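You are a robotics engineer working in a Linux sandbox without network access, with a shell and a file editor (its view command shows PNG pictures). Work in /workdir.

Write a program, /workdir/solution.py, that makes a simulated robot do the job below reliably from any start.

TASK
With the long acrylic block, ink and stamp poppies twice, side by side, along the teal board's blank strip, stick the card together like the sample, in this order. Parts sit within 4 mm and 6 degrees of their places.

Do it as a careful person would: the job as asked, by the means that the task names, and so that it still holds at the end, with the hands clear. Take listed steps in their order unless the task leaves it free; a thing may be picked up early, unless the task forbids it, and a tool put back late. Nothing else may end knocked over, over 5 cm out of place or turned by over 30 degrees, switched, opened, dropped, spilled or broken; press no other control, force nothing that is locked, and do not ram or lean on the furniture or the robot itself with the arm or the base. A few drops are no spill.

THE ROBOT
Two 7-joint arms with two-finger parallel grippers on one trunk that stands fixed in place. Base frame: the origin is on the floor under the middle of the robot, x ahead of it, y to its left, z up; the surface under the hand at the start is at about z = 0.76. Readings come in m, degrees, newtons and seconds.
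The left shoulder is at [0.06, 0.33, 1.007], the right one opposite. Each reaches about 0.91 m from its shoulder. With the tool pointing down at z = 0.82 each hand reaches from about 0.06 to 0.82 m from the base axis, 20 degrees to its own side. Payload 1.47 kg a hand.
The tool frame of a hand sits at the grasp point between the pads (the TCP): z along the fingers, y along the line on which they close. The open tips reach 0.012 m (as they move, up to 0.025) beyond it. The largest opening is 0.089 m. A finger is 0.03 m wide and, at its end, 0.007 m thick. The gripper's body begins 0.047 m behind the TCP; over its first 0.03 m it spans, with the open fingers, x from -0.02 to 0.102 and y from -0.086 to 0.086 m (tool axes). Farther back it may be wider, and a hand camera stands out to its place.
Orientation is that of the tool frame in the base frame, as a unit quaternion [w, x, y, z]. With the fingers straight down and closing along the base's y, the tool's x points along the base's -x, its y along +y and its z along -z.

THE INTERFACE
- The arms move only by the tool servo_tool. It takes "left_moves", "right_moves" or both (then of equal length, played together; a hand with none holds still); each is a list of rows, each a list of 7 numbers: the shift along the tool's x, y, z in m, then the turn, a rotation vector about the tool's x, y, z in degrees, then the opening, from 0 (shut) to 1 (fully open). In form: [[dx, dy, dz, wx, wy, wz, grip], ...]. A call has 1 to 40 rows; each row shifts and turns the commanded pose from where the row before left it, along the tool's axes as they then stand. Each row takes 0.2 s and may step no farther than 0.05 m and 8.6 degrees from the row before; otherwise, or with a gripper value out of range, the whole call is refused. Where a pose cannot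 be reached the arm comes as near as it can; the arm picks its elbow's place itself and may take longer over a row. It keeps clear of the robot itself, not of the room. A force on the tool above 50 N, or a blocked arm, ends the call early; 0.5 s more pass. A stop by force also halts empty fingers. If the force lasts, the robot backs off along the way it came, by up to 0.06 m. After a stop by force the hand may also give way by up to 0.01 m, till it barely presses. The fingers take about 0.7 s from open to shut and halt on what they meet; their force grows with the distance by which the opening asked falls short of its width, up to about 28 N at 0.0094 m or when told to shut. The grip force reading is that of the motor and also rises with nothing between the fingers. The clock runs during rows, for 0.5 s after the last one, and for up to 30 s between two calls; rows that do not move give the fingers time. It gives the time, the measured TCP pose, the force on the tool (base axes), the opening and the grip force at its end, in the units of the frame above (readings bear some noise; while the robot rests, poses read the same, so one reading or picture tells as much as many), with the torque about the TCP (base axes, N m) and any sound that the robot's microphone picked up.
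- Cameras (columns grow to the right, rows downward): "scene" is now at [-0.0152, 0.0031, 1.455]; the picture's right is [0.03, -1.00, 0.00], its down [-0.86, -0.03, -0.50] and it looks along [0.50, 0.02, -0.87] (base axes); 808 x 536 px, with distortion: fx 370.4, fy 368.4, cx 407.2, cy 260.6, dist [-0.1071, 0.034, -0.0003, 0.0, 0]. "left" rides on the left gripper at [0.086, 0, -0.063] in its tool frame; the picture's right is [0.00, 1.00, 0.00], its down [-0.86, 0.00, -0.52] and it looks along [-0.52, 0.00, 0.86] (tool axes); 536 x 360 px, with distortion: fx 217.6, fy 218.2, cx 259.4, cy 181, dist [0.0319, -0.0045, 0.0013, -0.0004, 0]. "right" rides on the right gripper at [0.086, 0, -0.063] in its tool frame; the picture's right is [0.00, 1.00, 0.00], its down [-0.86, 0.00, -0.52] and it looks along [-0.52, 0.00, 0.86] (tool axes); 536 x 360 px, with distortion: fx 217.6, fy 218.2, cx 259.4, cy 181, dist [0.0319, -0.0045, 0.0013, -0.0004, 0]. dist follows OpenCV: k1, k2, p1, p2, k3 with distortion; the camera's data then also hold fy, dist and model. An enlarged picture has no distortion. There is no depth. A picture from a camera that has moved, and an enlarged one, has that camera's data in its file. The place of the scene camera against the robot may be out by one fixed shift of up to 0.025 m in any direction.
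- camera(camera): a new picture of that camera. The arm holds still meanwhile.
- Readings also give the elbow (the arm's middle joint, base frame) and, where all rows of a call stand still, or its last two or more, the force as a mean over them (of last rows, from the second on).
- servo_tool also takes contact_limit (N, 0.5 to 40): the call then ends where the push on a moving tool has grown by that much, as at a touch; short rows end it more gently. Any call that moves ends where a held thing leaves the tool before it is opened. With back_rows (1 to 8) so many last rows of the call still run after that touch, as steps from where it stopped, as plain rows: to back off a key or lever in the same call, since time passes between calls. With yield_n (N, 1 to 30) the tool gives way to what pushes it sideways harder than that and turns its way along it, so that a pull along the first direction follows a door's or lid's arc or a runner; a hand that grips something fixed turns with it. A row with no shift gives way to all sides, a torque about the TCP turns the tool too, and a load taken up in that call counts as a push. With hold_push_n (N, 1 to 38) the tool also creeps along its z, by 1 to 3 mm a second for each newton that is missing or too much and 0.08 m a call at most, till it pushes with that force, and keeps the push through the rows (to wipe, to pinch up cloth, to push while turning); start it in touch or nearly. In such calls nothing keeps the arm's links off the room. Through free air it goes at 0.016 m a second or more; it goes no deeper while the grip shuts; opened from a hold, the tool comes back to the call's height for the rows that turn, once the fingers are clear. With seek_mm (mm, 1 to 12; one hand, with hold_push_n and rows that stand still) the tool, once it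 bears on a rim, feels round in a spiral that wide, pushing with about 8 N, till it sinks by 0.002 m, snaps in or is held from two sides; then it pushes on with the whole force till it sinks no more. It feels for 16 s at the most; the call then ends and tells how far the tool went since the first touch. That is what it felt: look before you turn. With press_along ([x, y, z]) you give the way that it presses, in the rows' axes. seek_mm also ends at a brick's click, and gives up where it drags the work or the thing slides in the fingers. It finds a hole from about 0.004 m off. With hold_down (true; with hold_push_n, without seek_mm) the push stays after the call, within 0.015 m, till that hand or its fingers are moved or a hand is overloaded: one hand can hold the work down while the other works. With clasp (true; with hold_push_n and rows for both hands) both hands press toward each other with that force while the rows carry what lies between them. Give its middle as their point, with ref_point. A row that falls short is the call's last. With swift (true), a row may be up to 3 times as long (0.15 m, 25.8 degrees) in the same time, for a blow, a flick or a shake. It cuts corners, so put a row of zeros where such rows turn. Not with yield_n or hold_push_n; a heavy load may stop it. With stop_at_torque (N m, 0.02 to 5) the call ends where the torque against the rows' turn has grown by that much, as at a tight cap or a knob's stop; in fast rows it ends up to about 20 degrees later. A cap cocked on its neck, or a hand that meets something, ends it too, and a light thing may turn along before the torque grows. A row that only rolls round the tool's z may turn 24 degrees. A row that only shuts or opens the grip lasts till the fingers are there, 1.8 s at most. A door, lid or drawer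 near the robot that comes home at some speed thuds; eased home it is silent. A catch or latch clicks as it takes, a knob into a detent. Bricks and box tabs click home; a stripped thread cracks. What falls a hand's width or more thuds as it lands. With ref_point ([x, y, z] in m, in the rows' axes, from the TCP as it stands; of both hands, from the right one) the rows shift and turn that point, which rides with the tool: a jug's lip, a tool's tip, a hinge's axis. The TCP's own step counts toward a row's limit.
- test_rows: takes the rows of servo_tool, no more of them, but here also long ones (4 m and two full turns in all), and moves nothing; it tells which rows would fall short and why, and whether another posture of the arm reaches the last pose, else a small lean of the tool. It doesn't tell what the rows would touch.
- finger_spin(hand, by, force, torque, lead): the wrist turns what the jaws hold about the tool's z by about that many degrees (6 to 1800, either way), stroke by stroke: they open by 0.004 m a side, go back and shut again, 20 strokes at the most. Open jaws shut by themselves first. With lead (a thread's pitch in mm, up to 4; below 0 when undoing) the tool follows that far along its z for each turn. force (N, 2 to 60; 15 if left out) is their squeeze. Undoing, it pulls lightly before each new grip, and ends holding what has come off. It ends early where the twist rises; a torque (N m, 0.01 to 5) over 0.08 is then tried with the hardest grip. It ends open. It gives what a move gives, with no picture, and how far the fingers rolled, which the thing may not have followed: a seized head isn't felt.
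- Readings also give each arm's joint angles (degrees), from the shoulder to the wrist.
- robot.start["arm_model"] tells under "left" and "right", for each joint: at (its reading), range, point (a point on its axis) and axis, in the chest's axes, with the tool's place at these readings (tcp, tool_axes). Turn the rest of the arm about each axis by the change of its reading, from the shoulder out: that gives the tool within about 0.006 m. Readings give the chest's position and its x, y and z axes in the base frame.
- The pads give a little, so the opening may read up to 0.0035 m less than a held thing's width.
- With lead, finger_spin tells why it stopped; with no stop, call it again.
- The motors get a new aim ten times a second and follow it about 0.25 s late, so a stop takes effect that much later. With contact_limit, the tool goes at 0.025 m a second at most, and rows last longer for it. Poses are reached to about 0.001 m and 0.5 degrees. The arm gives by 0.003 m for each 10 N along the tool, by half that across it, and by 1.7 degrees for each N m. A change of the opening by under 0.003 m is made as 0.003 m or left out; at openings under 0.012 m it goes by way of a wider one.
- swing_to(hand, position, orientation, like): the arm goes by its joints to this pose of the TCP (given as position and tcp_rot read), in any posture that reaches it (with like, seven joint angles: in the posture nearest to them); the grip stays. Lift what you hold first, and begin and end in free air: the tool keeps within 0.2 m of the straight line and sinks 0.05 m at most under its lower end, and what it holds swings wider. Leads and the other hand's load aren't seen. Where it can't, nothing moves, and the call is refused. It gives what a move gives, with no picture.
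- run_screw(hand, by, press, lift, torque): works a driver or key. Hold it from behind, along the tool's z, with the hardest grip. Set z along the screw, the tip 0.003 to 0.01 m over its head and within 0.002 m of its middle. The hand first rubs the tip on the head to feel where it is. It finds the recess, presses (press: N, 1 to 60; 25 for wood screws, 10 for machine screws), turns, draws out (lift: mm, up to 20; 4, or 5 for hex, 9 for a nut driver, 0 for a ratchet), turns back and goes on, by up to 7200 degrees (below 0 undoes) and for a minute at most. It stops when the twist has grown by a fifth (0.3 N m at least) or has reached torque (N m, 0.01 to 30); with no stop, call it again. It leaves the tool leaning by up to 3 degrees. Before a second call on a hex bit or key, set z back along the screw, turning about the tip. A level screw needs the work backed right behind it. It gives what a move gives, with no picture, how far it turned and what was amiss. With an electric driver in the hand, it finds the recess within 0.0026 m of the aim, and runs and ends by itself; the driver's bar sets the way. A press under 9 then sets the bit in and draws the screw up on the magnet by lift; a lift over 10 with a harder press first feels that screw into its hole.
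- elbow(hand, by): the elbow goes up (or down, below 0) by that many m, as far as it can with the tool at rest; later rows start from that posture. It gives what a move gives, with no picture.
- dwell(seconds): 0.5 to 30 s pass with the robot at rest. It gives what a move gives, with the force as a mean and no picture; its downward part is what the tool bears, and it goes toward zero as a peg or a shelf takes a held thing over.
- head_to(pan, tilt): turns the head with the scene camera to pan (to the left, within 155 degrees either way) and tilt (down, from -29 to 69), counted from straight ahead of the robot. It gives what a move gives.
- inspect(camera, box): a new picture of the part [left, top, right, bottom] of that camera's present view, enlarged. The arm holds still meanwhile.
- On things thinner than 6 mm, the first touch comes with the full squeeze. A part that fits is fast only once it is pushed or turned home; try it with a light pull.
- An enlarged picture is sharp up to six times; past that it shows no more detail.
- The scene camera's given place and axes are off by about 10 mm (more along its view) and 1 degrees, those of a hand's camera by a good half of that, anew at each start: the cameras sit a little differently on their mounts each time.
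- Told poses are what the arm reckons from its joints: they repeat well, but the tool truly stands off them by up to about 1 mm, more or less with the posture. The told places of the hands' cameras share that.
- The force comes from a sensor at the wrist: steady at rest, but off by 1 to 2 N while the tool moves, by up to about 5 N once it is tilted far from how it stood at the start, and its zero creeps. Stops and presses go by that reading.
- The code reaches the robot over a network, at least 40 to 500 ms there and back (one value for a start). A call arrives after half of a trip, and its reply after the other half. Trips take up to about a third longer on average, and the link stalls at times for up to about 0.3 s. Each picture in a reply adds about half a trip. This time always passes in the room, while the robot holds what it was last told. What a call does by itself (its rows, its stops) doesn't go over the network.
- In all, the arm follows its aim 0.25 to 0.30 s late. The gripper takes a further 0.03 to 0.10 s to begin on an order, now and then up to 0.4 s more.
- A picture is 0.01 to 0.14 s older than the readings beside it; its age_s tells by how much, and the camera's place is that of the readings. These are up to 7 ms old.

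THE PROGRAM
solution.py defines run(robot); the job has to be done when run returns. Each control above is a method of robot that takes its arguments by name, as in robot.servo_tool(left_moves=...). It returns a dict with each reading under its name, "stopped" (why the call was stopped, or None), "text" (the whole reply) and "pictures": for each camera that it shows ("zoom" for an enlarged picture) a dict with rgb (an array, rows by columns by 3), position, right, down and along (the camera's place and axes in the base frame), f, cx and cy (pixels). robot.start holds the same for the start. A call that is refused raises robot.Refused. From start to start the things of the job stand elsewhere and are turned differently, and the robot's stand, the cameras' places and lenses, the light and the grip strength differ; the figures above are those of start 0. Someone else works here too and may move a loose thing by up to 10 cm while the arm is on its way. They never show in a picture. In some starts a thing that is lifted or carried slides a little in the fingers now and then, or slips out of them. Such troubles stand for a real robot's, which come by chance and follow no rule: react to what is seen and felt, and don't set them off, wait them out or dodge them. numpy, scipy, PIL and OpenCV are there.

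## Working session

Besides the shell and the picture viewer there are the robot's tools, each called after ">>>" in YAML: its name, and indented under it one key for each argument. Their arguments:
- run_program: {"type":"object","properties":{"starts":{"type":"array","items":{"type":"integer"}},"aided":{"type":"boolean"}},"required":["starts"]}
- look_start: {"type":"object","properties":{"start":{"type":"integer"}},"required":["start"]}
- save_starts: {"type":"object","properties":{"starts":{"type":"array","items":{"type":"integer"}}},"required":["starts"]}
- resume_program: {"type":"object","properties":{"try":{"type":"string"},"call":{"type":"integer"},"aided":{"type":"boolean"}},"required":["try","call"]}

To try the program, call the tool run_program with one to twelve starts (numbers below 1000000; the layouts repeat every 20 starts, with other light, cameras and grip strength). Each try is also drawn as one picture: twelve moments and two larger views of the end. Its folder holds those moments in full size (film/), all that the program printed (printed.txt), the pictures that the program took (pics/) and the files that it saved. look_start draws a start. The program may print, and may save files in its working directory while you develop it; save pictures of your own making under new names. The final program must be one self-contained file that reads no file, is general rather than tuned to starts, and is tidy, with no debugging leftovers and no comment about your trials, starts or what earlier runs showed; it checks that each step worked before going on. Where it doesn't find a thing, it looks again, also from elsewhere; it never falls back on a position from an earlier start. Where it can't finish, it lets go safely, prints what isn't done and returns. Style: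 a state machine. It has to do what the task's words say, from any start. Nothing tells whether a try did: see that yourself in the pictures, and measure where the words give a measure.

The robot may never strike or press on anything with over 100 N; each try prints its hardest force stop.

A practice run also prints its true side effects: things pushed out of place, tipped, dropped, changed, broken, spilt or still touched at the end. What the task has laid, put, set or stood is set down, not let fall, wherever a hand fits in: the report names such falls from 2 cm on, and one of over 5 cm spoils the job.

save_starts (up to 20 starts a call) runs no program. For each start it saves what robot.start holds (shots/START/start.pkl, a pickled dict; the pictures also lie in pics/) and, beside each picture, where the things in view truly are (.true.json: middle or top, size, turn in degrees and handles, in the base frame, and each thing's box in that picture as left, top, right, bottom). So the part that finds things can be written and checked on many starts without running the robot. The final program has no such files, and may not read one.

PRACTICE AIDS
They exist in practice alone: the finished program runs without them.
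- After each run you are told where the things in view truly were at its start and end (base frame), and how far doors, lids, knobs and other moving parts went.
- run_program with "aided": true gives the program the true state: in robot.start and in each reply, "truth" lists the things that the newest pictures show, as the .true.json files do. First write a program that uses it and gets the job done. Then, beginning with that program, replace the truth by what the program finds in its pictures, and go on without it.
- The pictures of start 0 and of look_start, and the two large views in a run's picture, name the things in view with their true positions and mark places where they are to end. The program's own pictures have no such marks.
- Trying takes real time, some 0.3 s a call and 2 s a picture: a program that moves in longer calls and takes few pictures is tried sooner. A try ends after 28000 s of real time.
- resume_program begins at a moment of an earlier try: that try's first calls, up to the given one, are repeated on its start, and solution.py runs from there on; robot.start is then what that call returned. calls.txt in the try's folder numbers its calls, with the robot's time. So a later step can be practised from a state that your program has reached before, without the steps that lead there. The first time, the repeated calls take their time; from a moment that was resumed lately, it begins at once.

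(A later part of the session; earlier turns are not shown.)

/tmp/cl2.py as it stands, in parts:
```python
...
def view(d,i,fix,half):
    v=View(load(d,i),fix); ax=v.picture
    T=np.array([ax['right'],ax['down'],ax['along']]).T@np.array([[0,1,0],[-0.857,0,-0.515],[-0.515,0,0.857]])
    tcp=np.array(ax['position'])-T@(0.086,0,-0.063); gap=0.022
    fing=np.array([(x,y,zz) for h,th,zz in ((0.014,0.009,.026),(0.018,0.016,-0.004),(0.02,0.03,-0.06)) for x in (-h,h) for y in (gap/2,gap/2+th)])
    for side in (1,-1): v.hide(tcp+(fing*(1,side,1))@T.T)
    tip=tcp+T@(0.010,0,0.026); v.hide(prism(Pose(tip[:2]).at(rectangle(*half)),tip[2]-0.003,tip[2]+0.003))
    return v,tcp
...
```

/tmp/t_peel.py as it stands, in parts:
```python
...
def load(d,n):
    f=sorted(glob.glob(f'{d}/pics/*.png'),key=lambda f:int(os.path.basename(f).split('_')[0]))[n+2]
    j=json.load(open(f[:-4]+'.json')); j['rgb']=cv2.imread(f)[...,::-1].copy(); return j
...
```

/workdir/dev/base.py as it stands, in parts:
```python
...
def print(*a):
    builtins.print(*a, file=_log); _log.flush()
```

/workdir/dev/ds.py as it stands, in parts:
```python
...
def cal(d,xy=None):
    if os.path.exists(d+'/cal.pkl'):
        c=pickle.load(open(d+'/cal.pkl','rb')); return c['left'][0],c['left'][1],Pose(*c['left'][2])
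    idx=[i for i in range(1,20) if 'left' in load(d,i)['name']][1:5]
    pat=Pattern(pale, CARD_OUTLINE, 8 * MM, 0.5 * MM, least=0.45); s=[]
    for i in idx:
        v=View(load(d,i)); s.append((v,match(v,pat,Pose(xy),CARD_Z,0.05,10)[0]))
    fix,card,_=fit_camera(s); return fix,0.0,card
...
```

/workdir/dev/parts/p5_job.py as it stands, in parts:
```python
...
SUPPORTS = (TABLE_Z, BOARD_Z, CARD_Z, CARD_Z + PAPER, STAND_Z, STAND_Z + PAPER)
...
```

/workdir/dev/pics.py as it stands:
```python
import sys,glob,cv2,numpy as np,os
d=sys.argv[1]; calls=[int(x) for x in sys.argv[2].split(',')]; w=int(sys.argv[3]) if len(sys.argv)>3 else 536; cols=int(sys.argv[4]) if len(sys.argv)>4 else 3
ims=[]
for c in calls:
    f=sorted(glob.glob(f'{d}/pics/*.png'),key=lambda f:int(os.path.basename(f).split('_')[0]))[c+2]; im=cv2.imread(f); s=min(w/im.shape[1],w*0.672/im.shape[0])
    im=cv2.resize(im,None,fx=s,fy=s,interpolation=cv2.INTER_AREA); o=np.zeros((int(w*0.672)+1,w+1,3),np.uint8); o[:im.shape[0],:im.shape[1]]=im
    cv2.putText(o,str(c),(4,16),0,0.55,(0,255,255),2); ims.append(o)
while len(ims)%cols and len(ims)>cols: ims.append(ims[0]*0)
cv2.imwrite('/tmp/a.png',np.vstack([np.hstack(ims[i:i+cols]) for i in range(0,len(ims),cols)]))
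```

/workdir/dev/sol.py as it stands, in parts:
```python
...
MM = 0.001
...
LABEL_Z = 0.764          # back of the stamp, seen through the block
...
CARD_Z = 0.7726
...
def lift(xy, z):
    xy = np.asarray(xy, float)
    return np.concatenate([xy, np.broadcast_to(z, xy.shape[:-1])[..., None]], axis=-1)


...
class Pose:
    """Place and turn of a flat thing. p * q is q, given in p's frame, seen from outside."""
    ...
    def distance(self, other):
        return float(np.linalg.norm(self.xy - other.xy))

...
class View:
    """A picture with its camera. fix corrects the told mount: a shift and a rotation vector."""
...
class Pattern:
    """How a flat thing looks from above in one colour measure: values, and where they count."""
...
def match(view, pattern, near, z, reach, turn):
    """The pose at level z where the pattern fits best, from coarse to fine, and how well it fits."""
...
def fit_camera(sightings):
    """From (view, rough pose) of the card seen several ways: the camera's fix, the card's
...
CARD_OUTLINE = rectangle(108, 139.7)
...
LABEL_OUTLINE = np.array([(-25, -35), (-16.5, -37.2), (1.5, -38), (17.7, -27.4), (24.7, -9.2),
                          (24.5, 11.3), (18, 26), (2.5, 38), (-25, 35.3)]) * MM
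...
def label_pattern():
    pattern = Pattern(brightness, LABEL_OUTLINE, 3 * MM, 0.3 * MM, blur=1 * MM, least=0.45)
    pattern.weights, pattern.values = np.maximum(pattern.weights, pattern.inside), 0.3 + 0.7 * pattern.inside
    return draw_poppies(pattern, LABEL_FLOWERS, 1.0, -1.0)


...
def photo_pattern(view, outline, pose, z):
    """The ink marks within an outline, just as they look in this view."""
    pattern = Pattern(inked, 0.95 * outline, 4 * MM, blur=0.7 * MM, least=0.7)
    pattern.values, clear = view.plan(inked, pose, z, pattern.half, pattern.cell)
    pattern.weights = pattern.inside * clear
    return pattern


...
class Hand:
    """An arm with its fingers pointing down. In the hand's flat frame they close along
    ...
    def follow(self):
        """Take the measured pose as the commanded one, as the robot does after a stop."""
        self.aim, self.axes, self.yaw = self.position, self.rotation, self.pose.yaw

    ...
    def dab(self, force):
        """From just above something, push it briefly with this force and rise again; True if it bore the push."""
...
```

View /tmp/a.png

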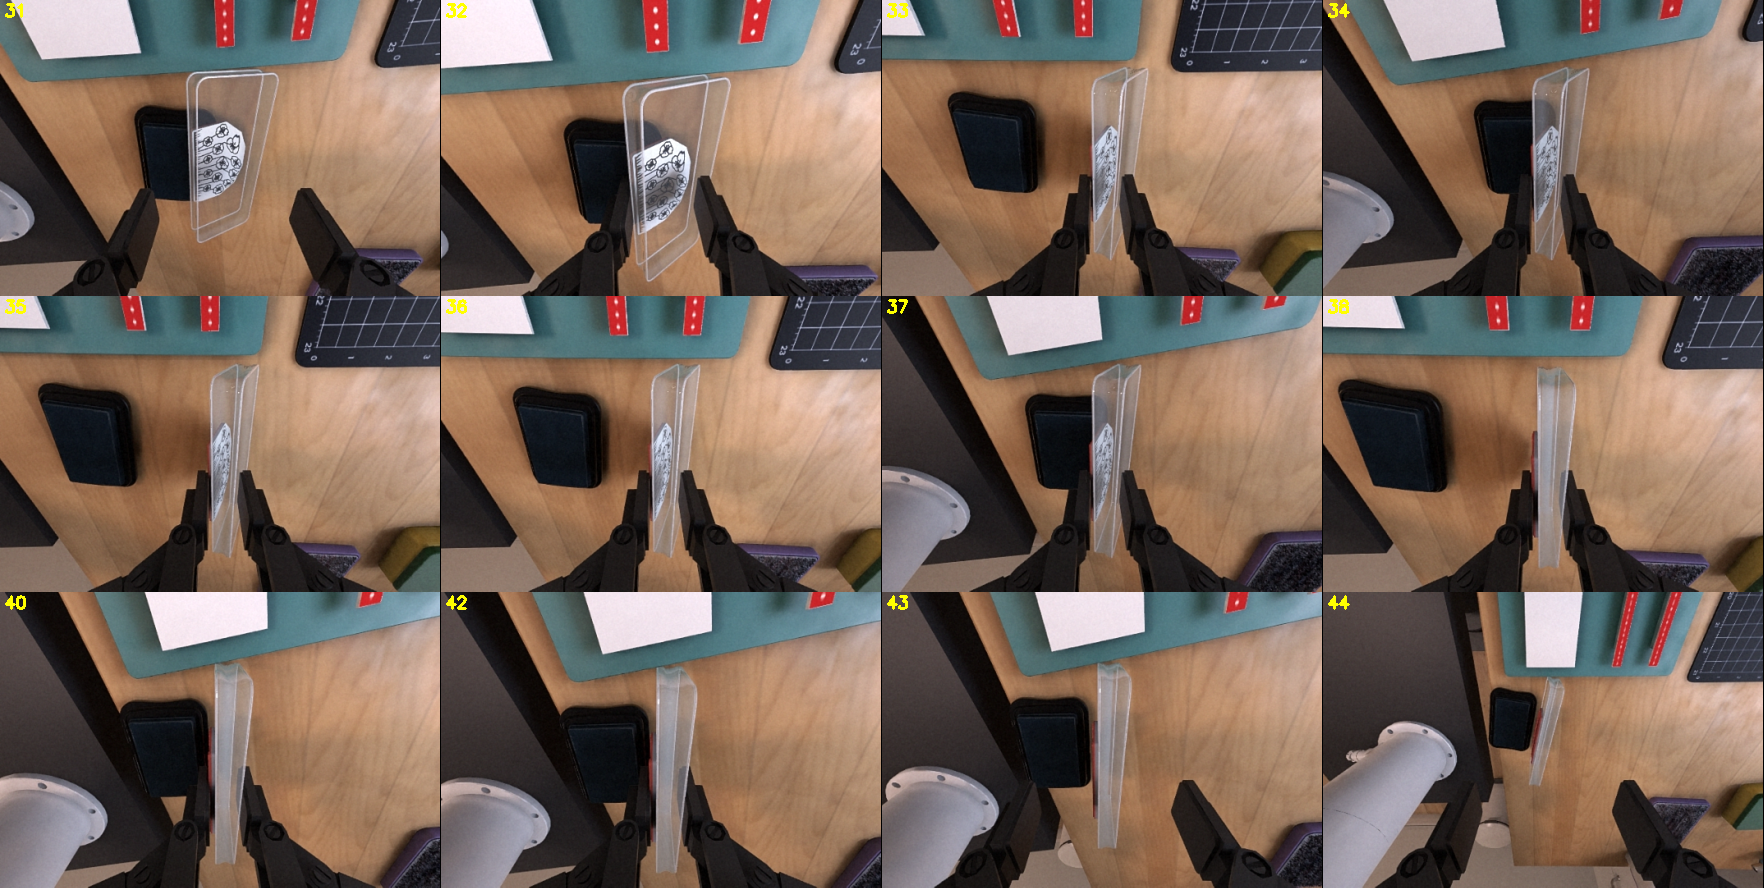

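```bash
cd /workdir && for f in runs/0[4-9]*/log.txt; do awk -v f=$f '/^[A-Z_]+ .* call /{st=$0} /STOP.*left the tool|SETBACK.*slipped/{ if (st ~ /acrylic/) print f, "|", st, "|", substr($0,1,50)}' $f; done | cut -c1-170 | head -40; echo; cat dev/droptest2.py; cat dev/drops.sh; cat dev/stop_after.py
```

```text
runs/040_start0/log.txt | INK acrylic block call 69 t 106.8 cpu 8 |    STOP 72 stopped in row 3 (right hand): the held
runs/040_start0/log.txt | RECOVER acrylic block call 72 t 113.3 cpu 9 |    STOP 73 stopped in row 1 (right hand): the held
runs/040_start4/log.txt | PUT_BACK acrylic block call 160 t 237.5 cpu 24 |    STOP 162 stopped in row 15 (right hand): the he
runs/040_start4/log.txt | PUT_BACK acrylic block call 162 t 242.0 cpu 24 |    SETBACK put_back the acrylic block slipped out
runs/056_start10/log.txt | PUT_BACK acrylic block call 188 t 215.9 cpu 23 |    STOP 193 stopped in row 1 (right hand): the hel
runs/092_start3/log.txt | STAMP acrylic block call 103 t 155.9 cpu 12 |    STOP 105 stopped in row 8 (right hand): the hel


# ======== drop test (whole job)
_cal = Job.calibrate
def _c(j):
    r = _cal(j); j.rng = np.random.default_rng(SEED + int(j.right.card.xy[0] * 1e6)); j.dropped = set(); return r
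Job.calibrate = _c
_carry = Job.carry
def _k(j, thing, pose):
    if thing.name in j.dropped or thing is j.block or not DROP(thing): return _carry(j, thing, pose)
    j.dropped.add(thing.name); hand, z = thing.hand, j.carry_height(thing); hand.rise_to(z)
    way = [hand.pose]; move = hand.move
    hand.move = lambda *w, **k: way.extend(p for p, _ in w); _carry(j, thing, pose); del hand.move
    s = np.r_[0, np.cumsum([a.distance(b) for a, b in zip(way, way[1:])])]; u = j.rng.uniform(LOW, globals().get("HIGH", 1.0)) * s[-1]
    at = Pose([np.interp(u, s, [p.xy[k] for p in way]) for k in (0, 1)], np.interp(u, s, [p.yaw for p in way]))
    hand.move(*[(p, z) for p, t in zip(way, s) if t < u], (at, z)); o = hand.opening
    hand.set_opening(thing.width + 6 * MM); hand.shift((0, 0, 0.012)); hand.set_opening(o)
    _L(f'DROP {thing.name} at {hand.card.inverse() * at * thing.held}')
    raise Setback('dropped')
Job.carry = _k
_fin = Job.finish
def _finish(j):
    if j.to_do:
        t = j.thing; _L(f'RESULT {t.name} FAILED picks {t.picks} nudges {t.nudges} at {t.hand.card.inverse() * t.pose} base {t.base*1000:.1f}'); t.held = None
        j.to_do = [p for p in j.to_do[1:] if p.beneath is not t]; j.setbacks = 0; t.hand.rise_to(0.86)
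        if j.to_do: return State.FIND
    return _fin(j)
Job.finish = _finish
_next = Job.next
def _n(j):
    t = j.thing
    if t.place: _L(f'RESULT {t.name} ok picks {t.picks} nudges {t.nudges} err {(t.hand.card * t.place).inverse() * t.pose}')
    return _next(j)
Job.next = _n
#!/bin/bash
for d in /workdir/runs/$1_start*; do echo "== $(basename $d)"; grep -E "^DROP|^STAYS|^RESULT|SETBACK|^FINAL|CLING" $d/log.txt | grep -v "lay dropped" | sed 's/   SETBACK /  ! /' | cut -c1-190 | uniq -c | sed 's/^ *1 //; s/^ *//'; done
_nx2 = Job.next
def _n3(j):
    if j.thing.name == LAST: j.to_do = j.to_do[:1]
    return _nx2(j)
Job.next = _n3
```

View /workdir/runs/096_start73/film.png

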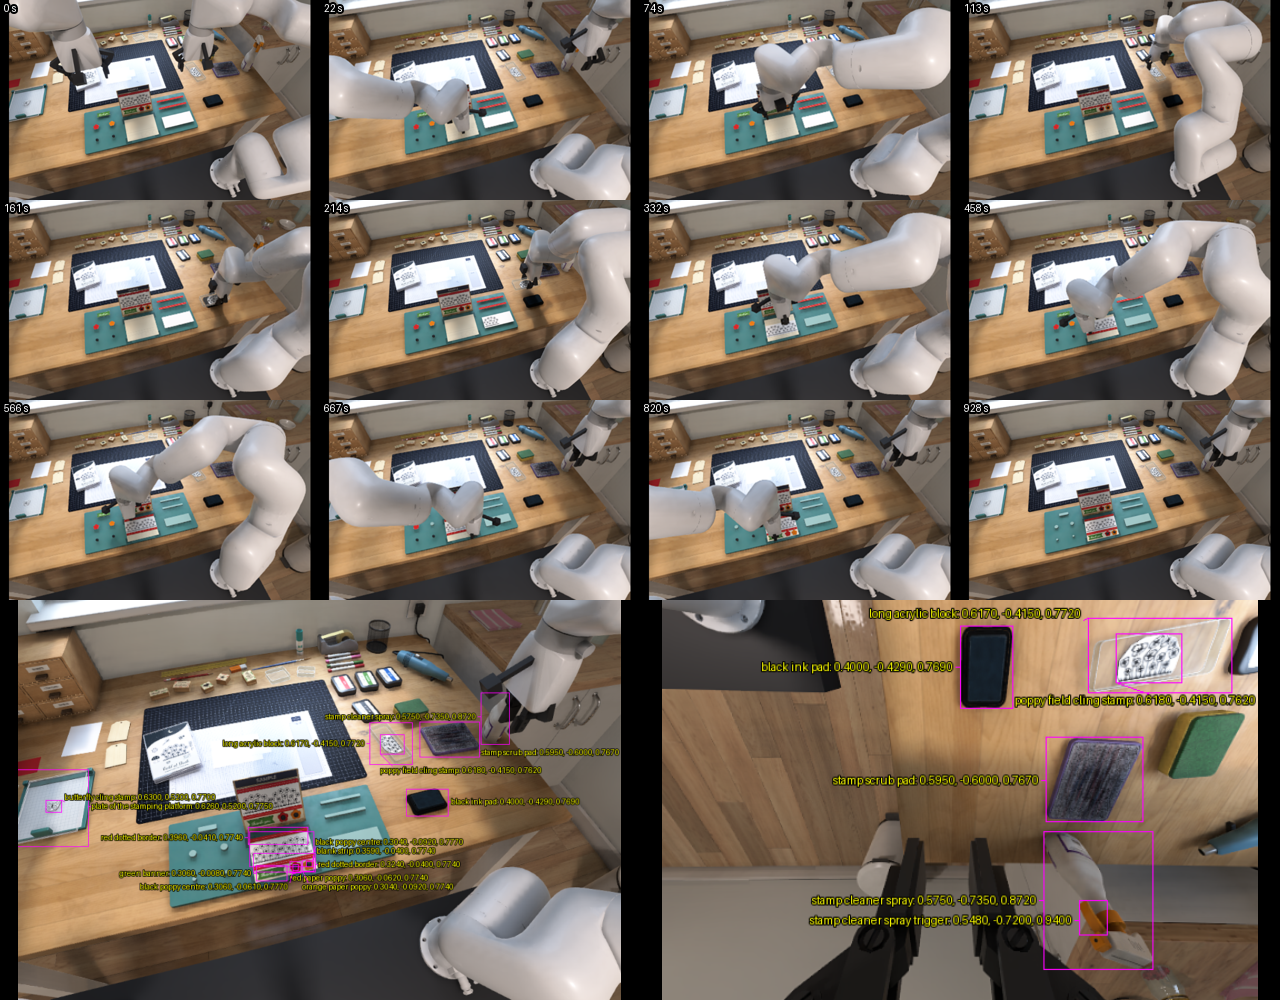

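```bash
cd /workdir && grep -n -i "force\|stop" runs/096_start73/calls.txt | head; cat runs/096_start73/printed.txt | cut -c1-100; python3 - <<'EOF'
import re,glob,os,json
L=[l.split() for l in open('/workdir/runs/096_start73/calls.txt') if l[0].isdigit()]
fs=sorted(glob.glob('/workdir/runs/096_start73/pics/*.png'),key=lambda f:int(os.path.basename(f).split('_')[0]))
k=0;out=[]
for l in L:
    if l[3] in('camera','inspect'):
        k+=1
        if 300<float(l[1])<600:
            j=json.load(open(fs[k+2][:-4]+'.json')); out.append(f"{k}:c{l[0]} t{l[1]} {[round(v*1000) for v in j['position']]}")
print(' | '.join(out))
EOF
```

```text
lay: stopped in row 7 (right hand): the held thing left the tool; the commanded pose is now the meas
recover: stopped in row 1 (right hand): the held thing left the tool; the commanded pose is now the 
press: the fingertips met nothing at the upper border
The card is stamped and stuck together.
54:c210 t301.7 [704, -402, 891] | 55:c213 t308.2 [337, -125, 896] | 56:c221 t318.6 [339, -126, 857] | 57:c228 t328.6 [340, 77, 1001] | 58:c230 t332.7 [340, 28, 955] | 59:c233 t336.2 [341, 67, 954] | 60:c235 t341.7 [341, 48, 892] | 61:c244 t353.7 [341, 38, 876] | 62:c246 t356.3 [340, 38, 891] | 63:c249 t359.6 [360, 37, 883] | 64:c260 t373.1 [360, 46, 893] | 65:c267 t381.9 [352, 80, 867] | 66:c269 t387.5 [352, 80, 868] | 67:c271 t389.5 [352, 81, 892] | 68:c276 t396.1 [352, 12, 867] | 69:c278 t401.9 [352, 12, 867] | 70:c280 t403.8 [352, 12, 892] | 71:c284 t410.0 [361, 46, 892] | 72:c288 t420.5 [416, -299, 899] | 73:c296 t430.3 [415, -298, 860] | 74:c301 t437.3 [326, -126, 867] | 75:c310 t453.7 [325, 47, 891] | 76:c327 t476.0 [327, 46, 892] | 77:c331 t482.3 [319, 81, 868] | 78:c333 t488.2 [318, 81, 867] | 79:c335 t490.2 [318, 82, 892] | 80:c341 t499.1 [318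, 12, 867] | 81:c343 t504.8 [317, 12, 867] | 82:c345 t506.9 [317, 12, 892] | 83:c349 t513.0 [327, 47, 892] | 84:c353 t523.2 [457, -298, 900] | 85:c361 t533.0 [456, -297, 861] | 86:c366 t540.0 [393, -126, 868] | 87:c378 t560.1 [395, 70, 892] | 88:c385 t568.1 [390, 81, 867] | 89:c387 t573.9 [389, 82, 866] | 90:c389 t576.0 [388, 81, 892] | 91:c394 t582.2 [388, 11, 867] | 92:c400 t591.2 [397, 76, 1002] | 93:c402 t595.0 [399, 47, 960] | 94:c405 t598.5 [399, 86, 960]
```

```bash
cd /workdir && sed -n 383,404p runs/096_start73/calls.txt | tr '\n' '|'; python3 dev/pics.py runs/096_start73 87,88,90,91,92,95,96,97 440 4
```

```text
383 566.5 s servo_tool|384 567.8 s servo_tool|385 568.1 s camera|386 573.6 s servo_tool|387 573.9 s camera|388 575.6 s servo_tool|389 576.0 s camera|390 578.0 s servo_tool|391 579.5 s servo_tool|392 580.6 s servo_tool|393 581.8 s servo_tool|394 582.2 s camera|395 585.2 s servo_tool|396 586.3 s servo_tool|397 588.0 s servo_tool|398 589.3 s servo_tool|399 590.8 s servo_tool|400 591.2 s camera|401 594.6 s servo_tool|402 595.0 s camera|403 596.5 s servo_tool|404 598.0 s servo_tool|
```

View /tmp/a.png

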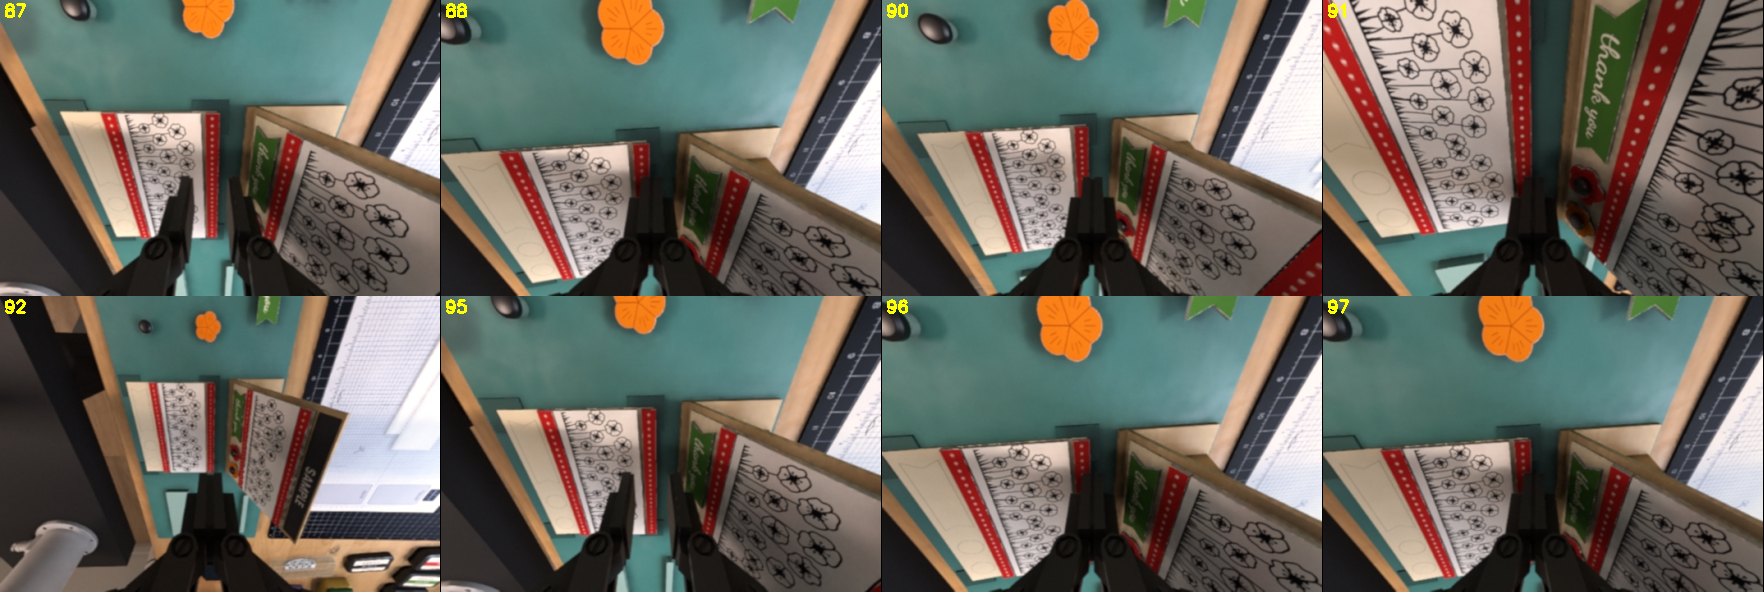

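```bash
cd /workdir/dev && cat > exp44.py <<'EOF'

out = open('exp.txt', 'w')
def log(*a): print(*a, file=out, flush=True)
def run(robot):
    h = Hand(robot, 'right'); h.opening = 0.0; h.yaw = 180; h.follow()
    log('start', robot.start['text'][:900])
    r = h.dab(7.0); log('dab', r, h.reading['text'][:1200])
    T = robot.camera(camera='scene').get('truth', [])
    log([(t['name'][:9], [round(v * 1000) for v in t['centre']], round(t['yaw']), t.get('tilt')) for t in T if t['name'][:6] in ('sample', 'teal l', 'red do', 'cream ')])
EOF
cat sol.py exp44.py > ../solution.py
```

```text
(no output)
```

>>> resume_program:
  try: "096_start73"
  call: 394
  aided: true

```text
start 73: the program ran to its end; ended at 589 s after 2 calls; force stops 0; side effects: none; picture: runs/097_start73/film.png
truly, at the start (base frame, m): long acrylic block middle [0.617, -0.414, 0.772], turned 9.0 degrees; blank strip middle [0.337, -0.212, 0.78], turned -90.0 degrees; red dotted border middle [0.415, -0.212, 0.78], turned -90.0 degrees; red dotted border middle [0.457, -0.212, 0.78], turned -90.0 degrees; green banner middle [0.453, 0.12, 0.78], turned -90.0 degrees; red paper poppy middle [0.393, 0.158, 0.78], turned -90.0 degrees; orange paper poppy middle [0.393, 0.086, 0.78], turned -90.0 degrees; black poppy centre middle [0.329, 0.158, 0.781], turned -90.0 degrees; black poppy centre middle [0.329, 0.086, 0.781], turned -90.0 degrees; black ink pad middle [0.4, -0.427, 0.769], turned 1.0 degrees; sample card easel middle [0.454, -0.04, 0.831], turned -90.0 degrees; teal layout board middle [0.385, -0.04, 0.769], turned -90.0 degrees; cream card base middle [0.345, -0.04, 0.772], turned -90.0 degrees; poppy field cling stamp middle [0.618, -0.414, 0.762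], turned -171.0 degrees
truly, at the end (base frame, m): long acrylic block middle [0.617, -0.415, 0.772], turned 9.0 degrees; blank strip middle [0.358, -0.04, 0.774], turned -90.0 degrees; red dotted border middle [0.323, -0.04, 0.774], turned -91.0 degrees; red dotted border middle [0.394, -0.04, 0.774], turned -91.0 degrees; green banner middle [0.453, 0.12, 0.78], turned -90.0 degrees; red paper poppy middle [0.393, 0.158, 0.78], turned -90.0 degrees; orange paper poppy middle [0.393, 0.086, 0.78], turned -90.0 degrees; black poppy centre middle [0.329, 0.158, 0.781], turned -90.0 degrees; black poppy centre middle [0.329, 0.086, 0.781], turned -90.0 degrees; teal layout board middle [0.385, -0.04, 0.769], turned -90.0 degrees; sample card easel middle [0.453, -0.04, 0.831], turned -90.0 degrees; cream card base middle [0.344, -0.04, 0.772], turned -90.0 degrees; grid paper middle [0.686, -0.002, 0.763], its own corners [[0.547, 0.214, 0.763], [0.546, -0.218, 0.763], [0.825, -0.219, 0.763], [0.826, 0.213, 0.763]], 100% lying open; white card strip middle [0.702, -0.005, 0.765], its own corners [[0.675, 0.066, 0.766], [0.672, -0.074, 0.765], [0.729, -0.075, 0.765], [0.732, 0.064, 0.766]], 100% lying open; folded white card base middle [0.704, 0.022, 0.764], its own corners [[0.653, 0.092, 0.765], [0.653, -0.048, 0.765], [0.653, -0.048, 0.764], [0.653, 0.092, 0.764]], 52% lying open; black ink pad middle [0.4, -0.429, 0.769], turned 1.0 degrees
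truly, parts that move: plate of the stamping platform turns from 0 (shut) to 108 (open) degrees: -0.2 at the start, -0.2 to -0.2 on the way, -0.2 at the end; stamp cleaner spray trigger turns from 0 (shut) to 20 (open) degrees: -0 at the start, -0 to -0 on the way, -0 at the end
```

```bash
cd /workdir && cp dev/cand_v96.py solution.py; cat runs/097_start73/exp.txt | cut -c1-400
```

```text
start taken
dab True clock: 588.0
left_position: [0.3505, 0.499, 1.0802]
left_tcp_rot: [0.001, -0.707, 0.707, 0.0]
left_force: [0.1, -0.6, 0.6]
left_ft_torque: [0.09, 0.02, 0.02]
left_finger_gap: 0.0885
left_grasp_force: 0.1
left_joint angles: [23.5, -38.2, -37.4, 123.4, -22.2, 88.5, -97.0]
left_elbow: [-0.0629, 0.4179, 1.263]
right_position: [0.3954, -0.0755, 0.8038]
right_tcp_rot: [0.052, 0.708, 0.702, 0.05]
right_force: [0.1, 0.1, 0.6]
right_ft_torque: [-0.01, 0.02, 0.01]
right_finger_gap: 0.0
right_grasp_force: 21.0
right_joint angles: [19.9, 5.0, 18.0, 144.2, -15.8, 25.4, -37.8]
right_elbow: [0.125, -0.2891, 1.295]
right joints allow a turn about the tool's z of: [210.0, -140.0]
a touch in row 18; it went on from row 24
chest position: [0.0001, 0.0001, 1.007]
chest axes: [[1.0, 0.0, 0.0], [0.0, 1.0, 0.0], [0.0, 0.0, 1.0]]
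head pan, tilt: [-15.2, 54.8]
[('red dotte', [323, -40, 774], -91, 0), ('red dotte', [394, -40, 774], -91, 0), ('teal layo', [385, -40, 769], -90, 0), ('sample ca', [453, -40, 831], -90, 0), ('cream car', [344, -40, 772], -90, 0)]
```

```bash
cd /workdir/dev && cat ds.py | head -50; cat > /tmp/t_tilt.py <<'EOF'
import sys,copy,time; sys.path.insert(0,'/workdir/dev')
from ds import *
from scipy.optimize import minimize
d='/workdir/runs/096_start72'
print(cal.__code__.co_varnames[:4])
EOF
python3 /tmp/t_tilt.py
```

```text
import sys,glob,os,json,cv2,numpy as np,pickle,re
sys.path.insert(0,'/workdir/dev')
from sol import *
def files(d): return sorted(glob.glob(f'{d}/pics/*.png'),key=lambda f:int(os.path.basename(f).split('_')[0]))
def load(d,c):
    f=files(d)[c+2]
    p=json.load(open(f[:-4]+'.json')); p['rgb']=cv2.imread(f)[...,::-1].copy(); p['name']=os.path.basename(f); return p
def cal(d,xy=None):
    if os.path.exists(d+'/cal.pkl'):
        c=pickle.load(open(d+'/cal.pkl','rb')); return c['left'][0],c['left'][1],Pose(*c['left'][2])
    idx=[i for i in range(1,20) if 'left' in load(d,i)['name']][1:5]
    pat=Pattern(pale, CARD_OUTLINE, 8 * MM, 0.5 * MM, least=0.45); s=[]
    for i in idx:
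        v=View(load(d,i)); s.append((v,match(v,pat,Pose(xy),CARD_Z,0.05,10)[0]))
    fix,card,_=fit_camera(s); return fix,0.0,card
RUNS={'065_start10':None,'065_start15':None,'065_start16':None,'065_start17':None,'068_start40':(0.295,0.06),'068_start41':(0.295,0.01),'068_start42':(0.295,-0.04)}
if __name__=='__main__':
    out={}
    for r,xy in RUNS.items():
        d='/workdir/runs/'+r; out[r]=cal(d,xy); print(r,len(files(d))-3,np.round(out[r][0]*1000,1),out[r][2].xy)
    pickle.dump({k:(v[0],v[1],(v[2].xy,v[2].yaw)) for k,v in out.items()},open('/tmp/cal.pkl','wb'))
('d', 'xy', 'c', 'i')
```

```bash
cd /workdir/dev && cat > /tmp/t_tilt.py <<'EOF'
import sys,copy,time; sys.path.insert(0,'/workdir/dev')
from ds import *
from scipy.optimize import minimize
d='/workdir/runs/096_start72'
idx=[i for i in range(1,20) if 'right' in load(d,i)['name']][1:5]
pat=Pattern(pale, CARD_OUTLINE, 8 * MM, 0.5 * MM, least=0.45); s=[]
for i in idx:
    v=View(load(d,i)); s.append((v,match(v,pat,Pose((.295,.06)),CARD_Z,0.05,10)[0]))
fix,card,_=fit_camera(s)
V=lambda n: View(load(d,n),fix)
lp=label_pattern()
p,q=match(V(17),lp,Pose((.533,-.257),134),LABEL_Z,0.02,12); print(p.xy,p.yaw,q)
photo=photo_pattern(V(17),LABEL_OUTLINE,p,LABEL_Z)
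def tilted(view,pivot,tilt):
    v=copy.copy(view); back=Rotation.from_rotvec(lift(tilt,0),degrees=True).inv()
    v.origin=pivot+back.apply(view.origin-pivot); v.axes=back.as_matrix()@view.axes; return v
for pair in ((23,24),(29,30),(25,),(31,),(17,)):
    views=[V(n) for n in pair]
    near=Pose((.38,-.26),0) if pair[0]>17 else p
    res=[(match(views[-1],lp,near,b+.004,0.05,25),b) for b in SUPPORTS]
    (near,q),b=max(res,key=lambda r:r[0][1]); print(pair,'flat',near.xy,near.yaw,[round(r[0][1],2) for r in res])
    t=time.time(); n=[0]
    def finds(x):
        z=b+.004+x[0]*MM
        return [match(tilted(v,lift(near.xy,z),x[1:]),photo,near,z,0.01,6) for v in views]
    def misfit(x):
        n[0]+=1; f=finds(x); return f[0][0].distance(f[-1][0])/0.02-sum(q for _,q in f)
    r=minimize(misfit,np.zeros(3),method='Nelder-Mead',options=dict(initial_simplex=np.vstack([np.zeros(3),8*np.eye(3)])-2,xatol=0.5,fatol=0.005))
    print('   z',round(b*1000+4+r.x[0],1),'tilt',np.round(r.x[1:],1),[(np.round(f.xy*1000,1),round(f.yaw,1),round(q,2)) for f,q in finds(r.x)],n,round(time.time()-t,1))
EOF
python3 /tmp/t_tilt.py
```

```text
[ 0.53403839 -0.25850326] 134.51471580824196 0.7408623695373535
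(23, 24) flat [ 0.3529228  -0.27358687] -5.952450503789521 [0.45, 0.44, 0.44, 0.43, 0.42, 0.41]
   z 773.8 tilt [ 4.7 26.5] [(array([ 352.8, -267.5]), -7.6, 0.91), (array([ 352.8, -267.5]), -7.6, 0.89)] [67] 25.9
(29, 30) flat [ 0.3597611  -0.26962136] -3.4524505037895206 [0.46, 0.49, 0.48, 0.48, 0.46, 0.45]
   z 773.9 tilt [ 3.5 26.4] [(array([ 358.5, -269.3]), -5.0, 0.92), (array([ 358.8, -269.3]), -5.1, 0.91)] [68] 26.2
(25,) flat [ 0.35427866 -0.26829979] -5.43773469554756 [0.36, 0.38, 0.38, 0.38, 0.37, 0.35]
   z 773.5 tilt [ 4.6 25.8] [(array([ 353.1, -267.9]), -7.4, 0.91)] [64] 12.4
(31,) flat [ 0.3591985  -0.26898363] -3.967166312031482 [0.34, 0.4, 0.4, 0.4, 0.39, 0.38]
   z 776.2 tilt [ 4.3 27.3] [(array([ 358.6, -267.9]), -5.2, 0.91)] [60] 12.2
(17,) flat [ 0.53403839 -0.25850326] 134.51471580824196 [0.74, 0.44, 0.4, 0.34, 0.26, 0.25]
   z 764.4 tilt [ 0.3 -0. ] [(array([ 534.2, -258.3]), 134.5, 0.98)] [33] 6.6
```

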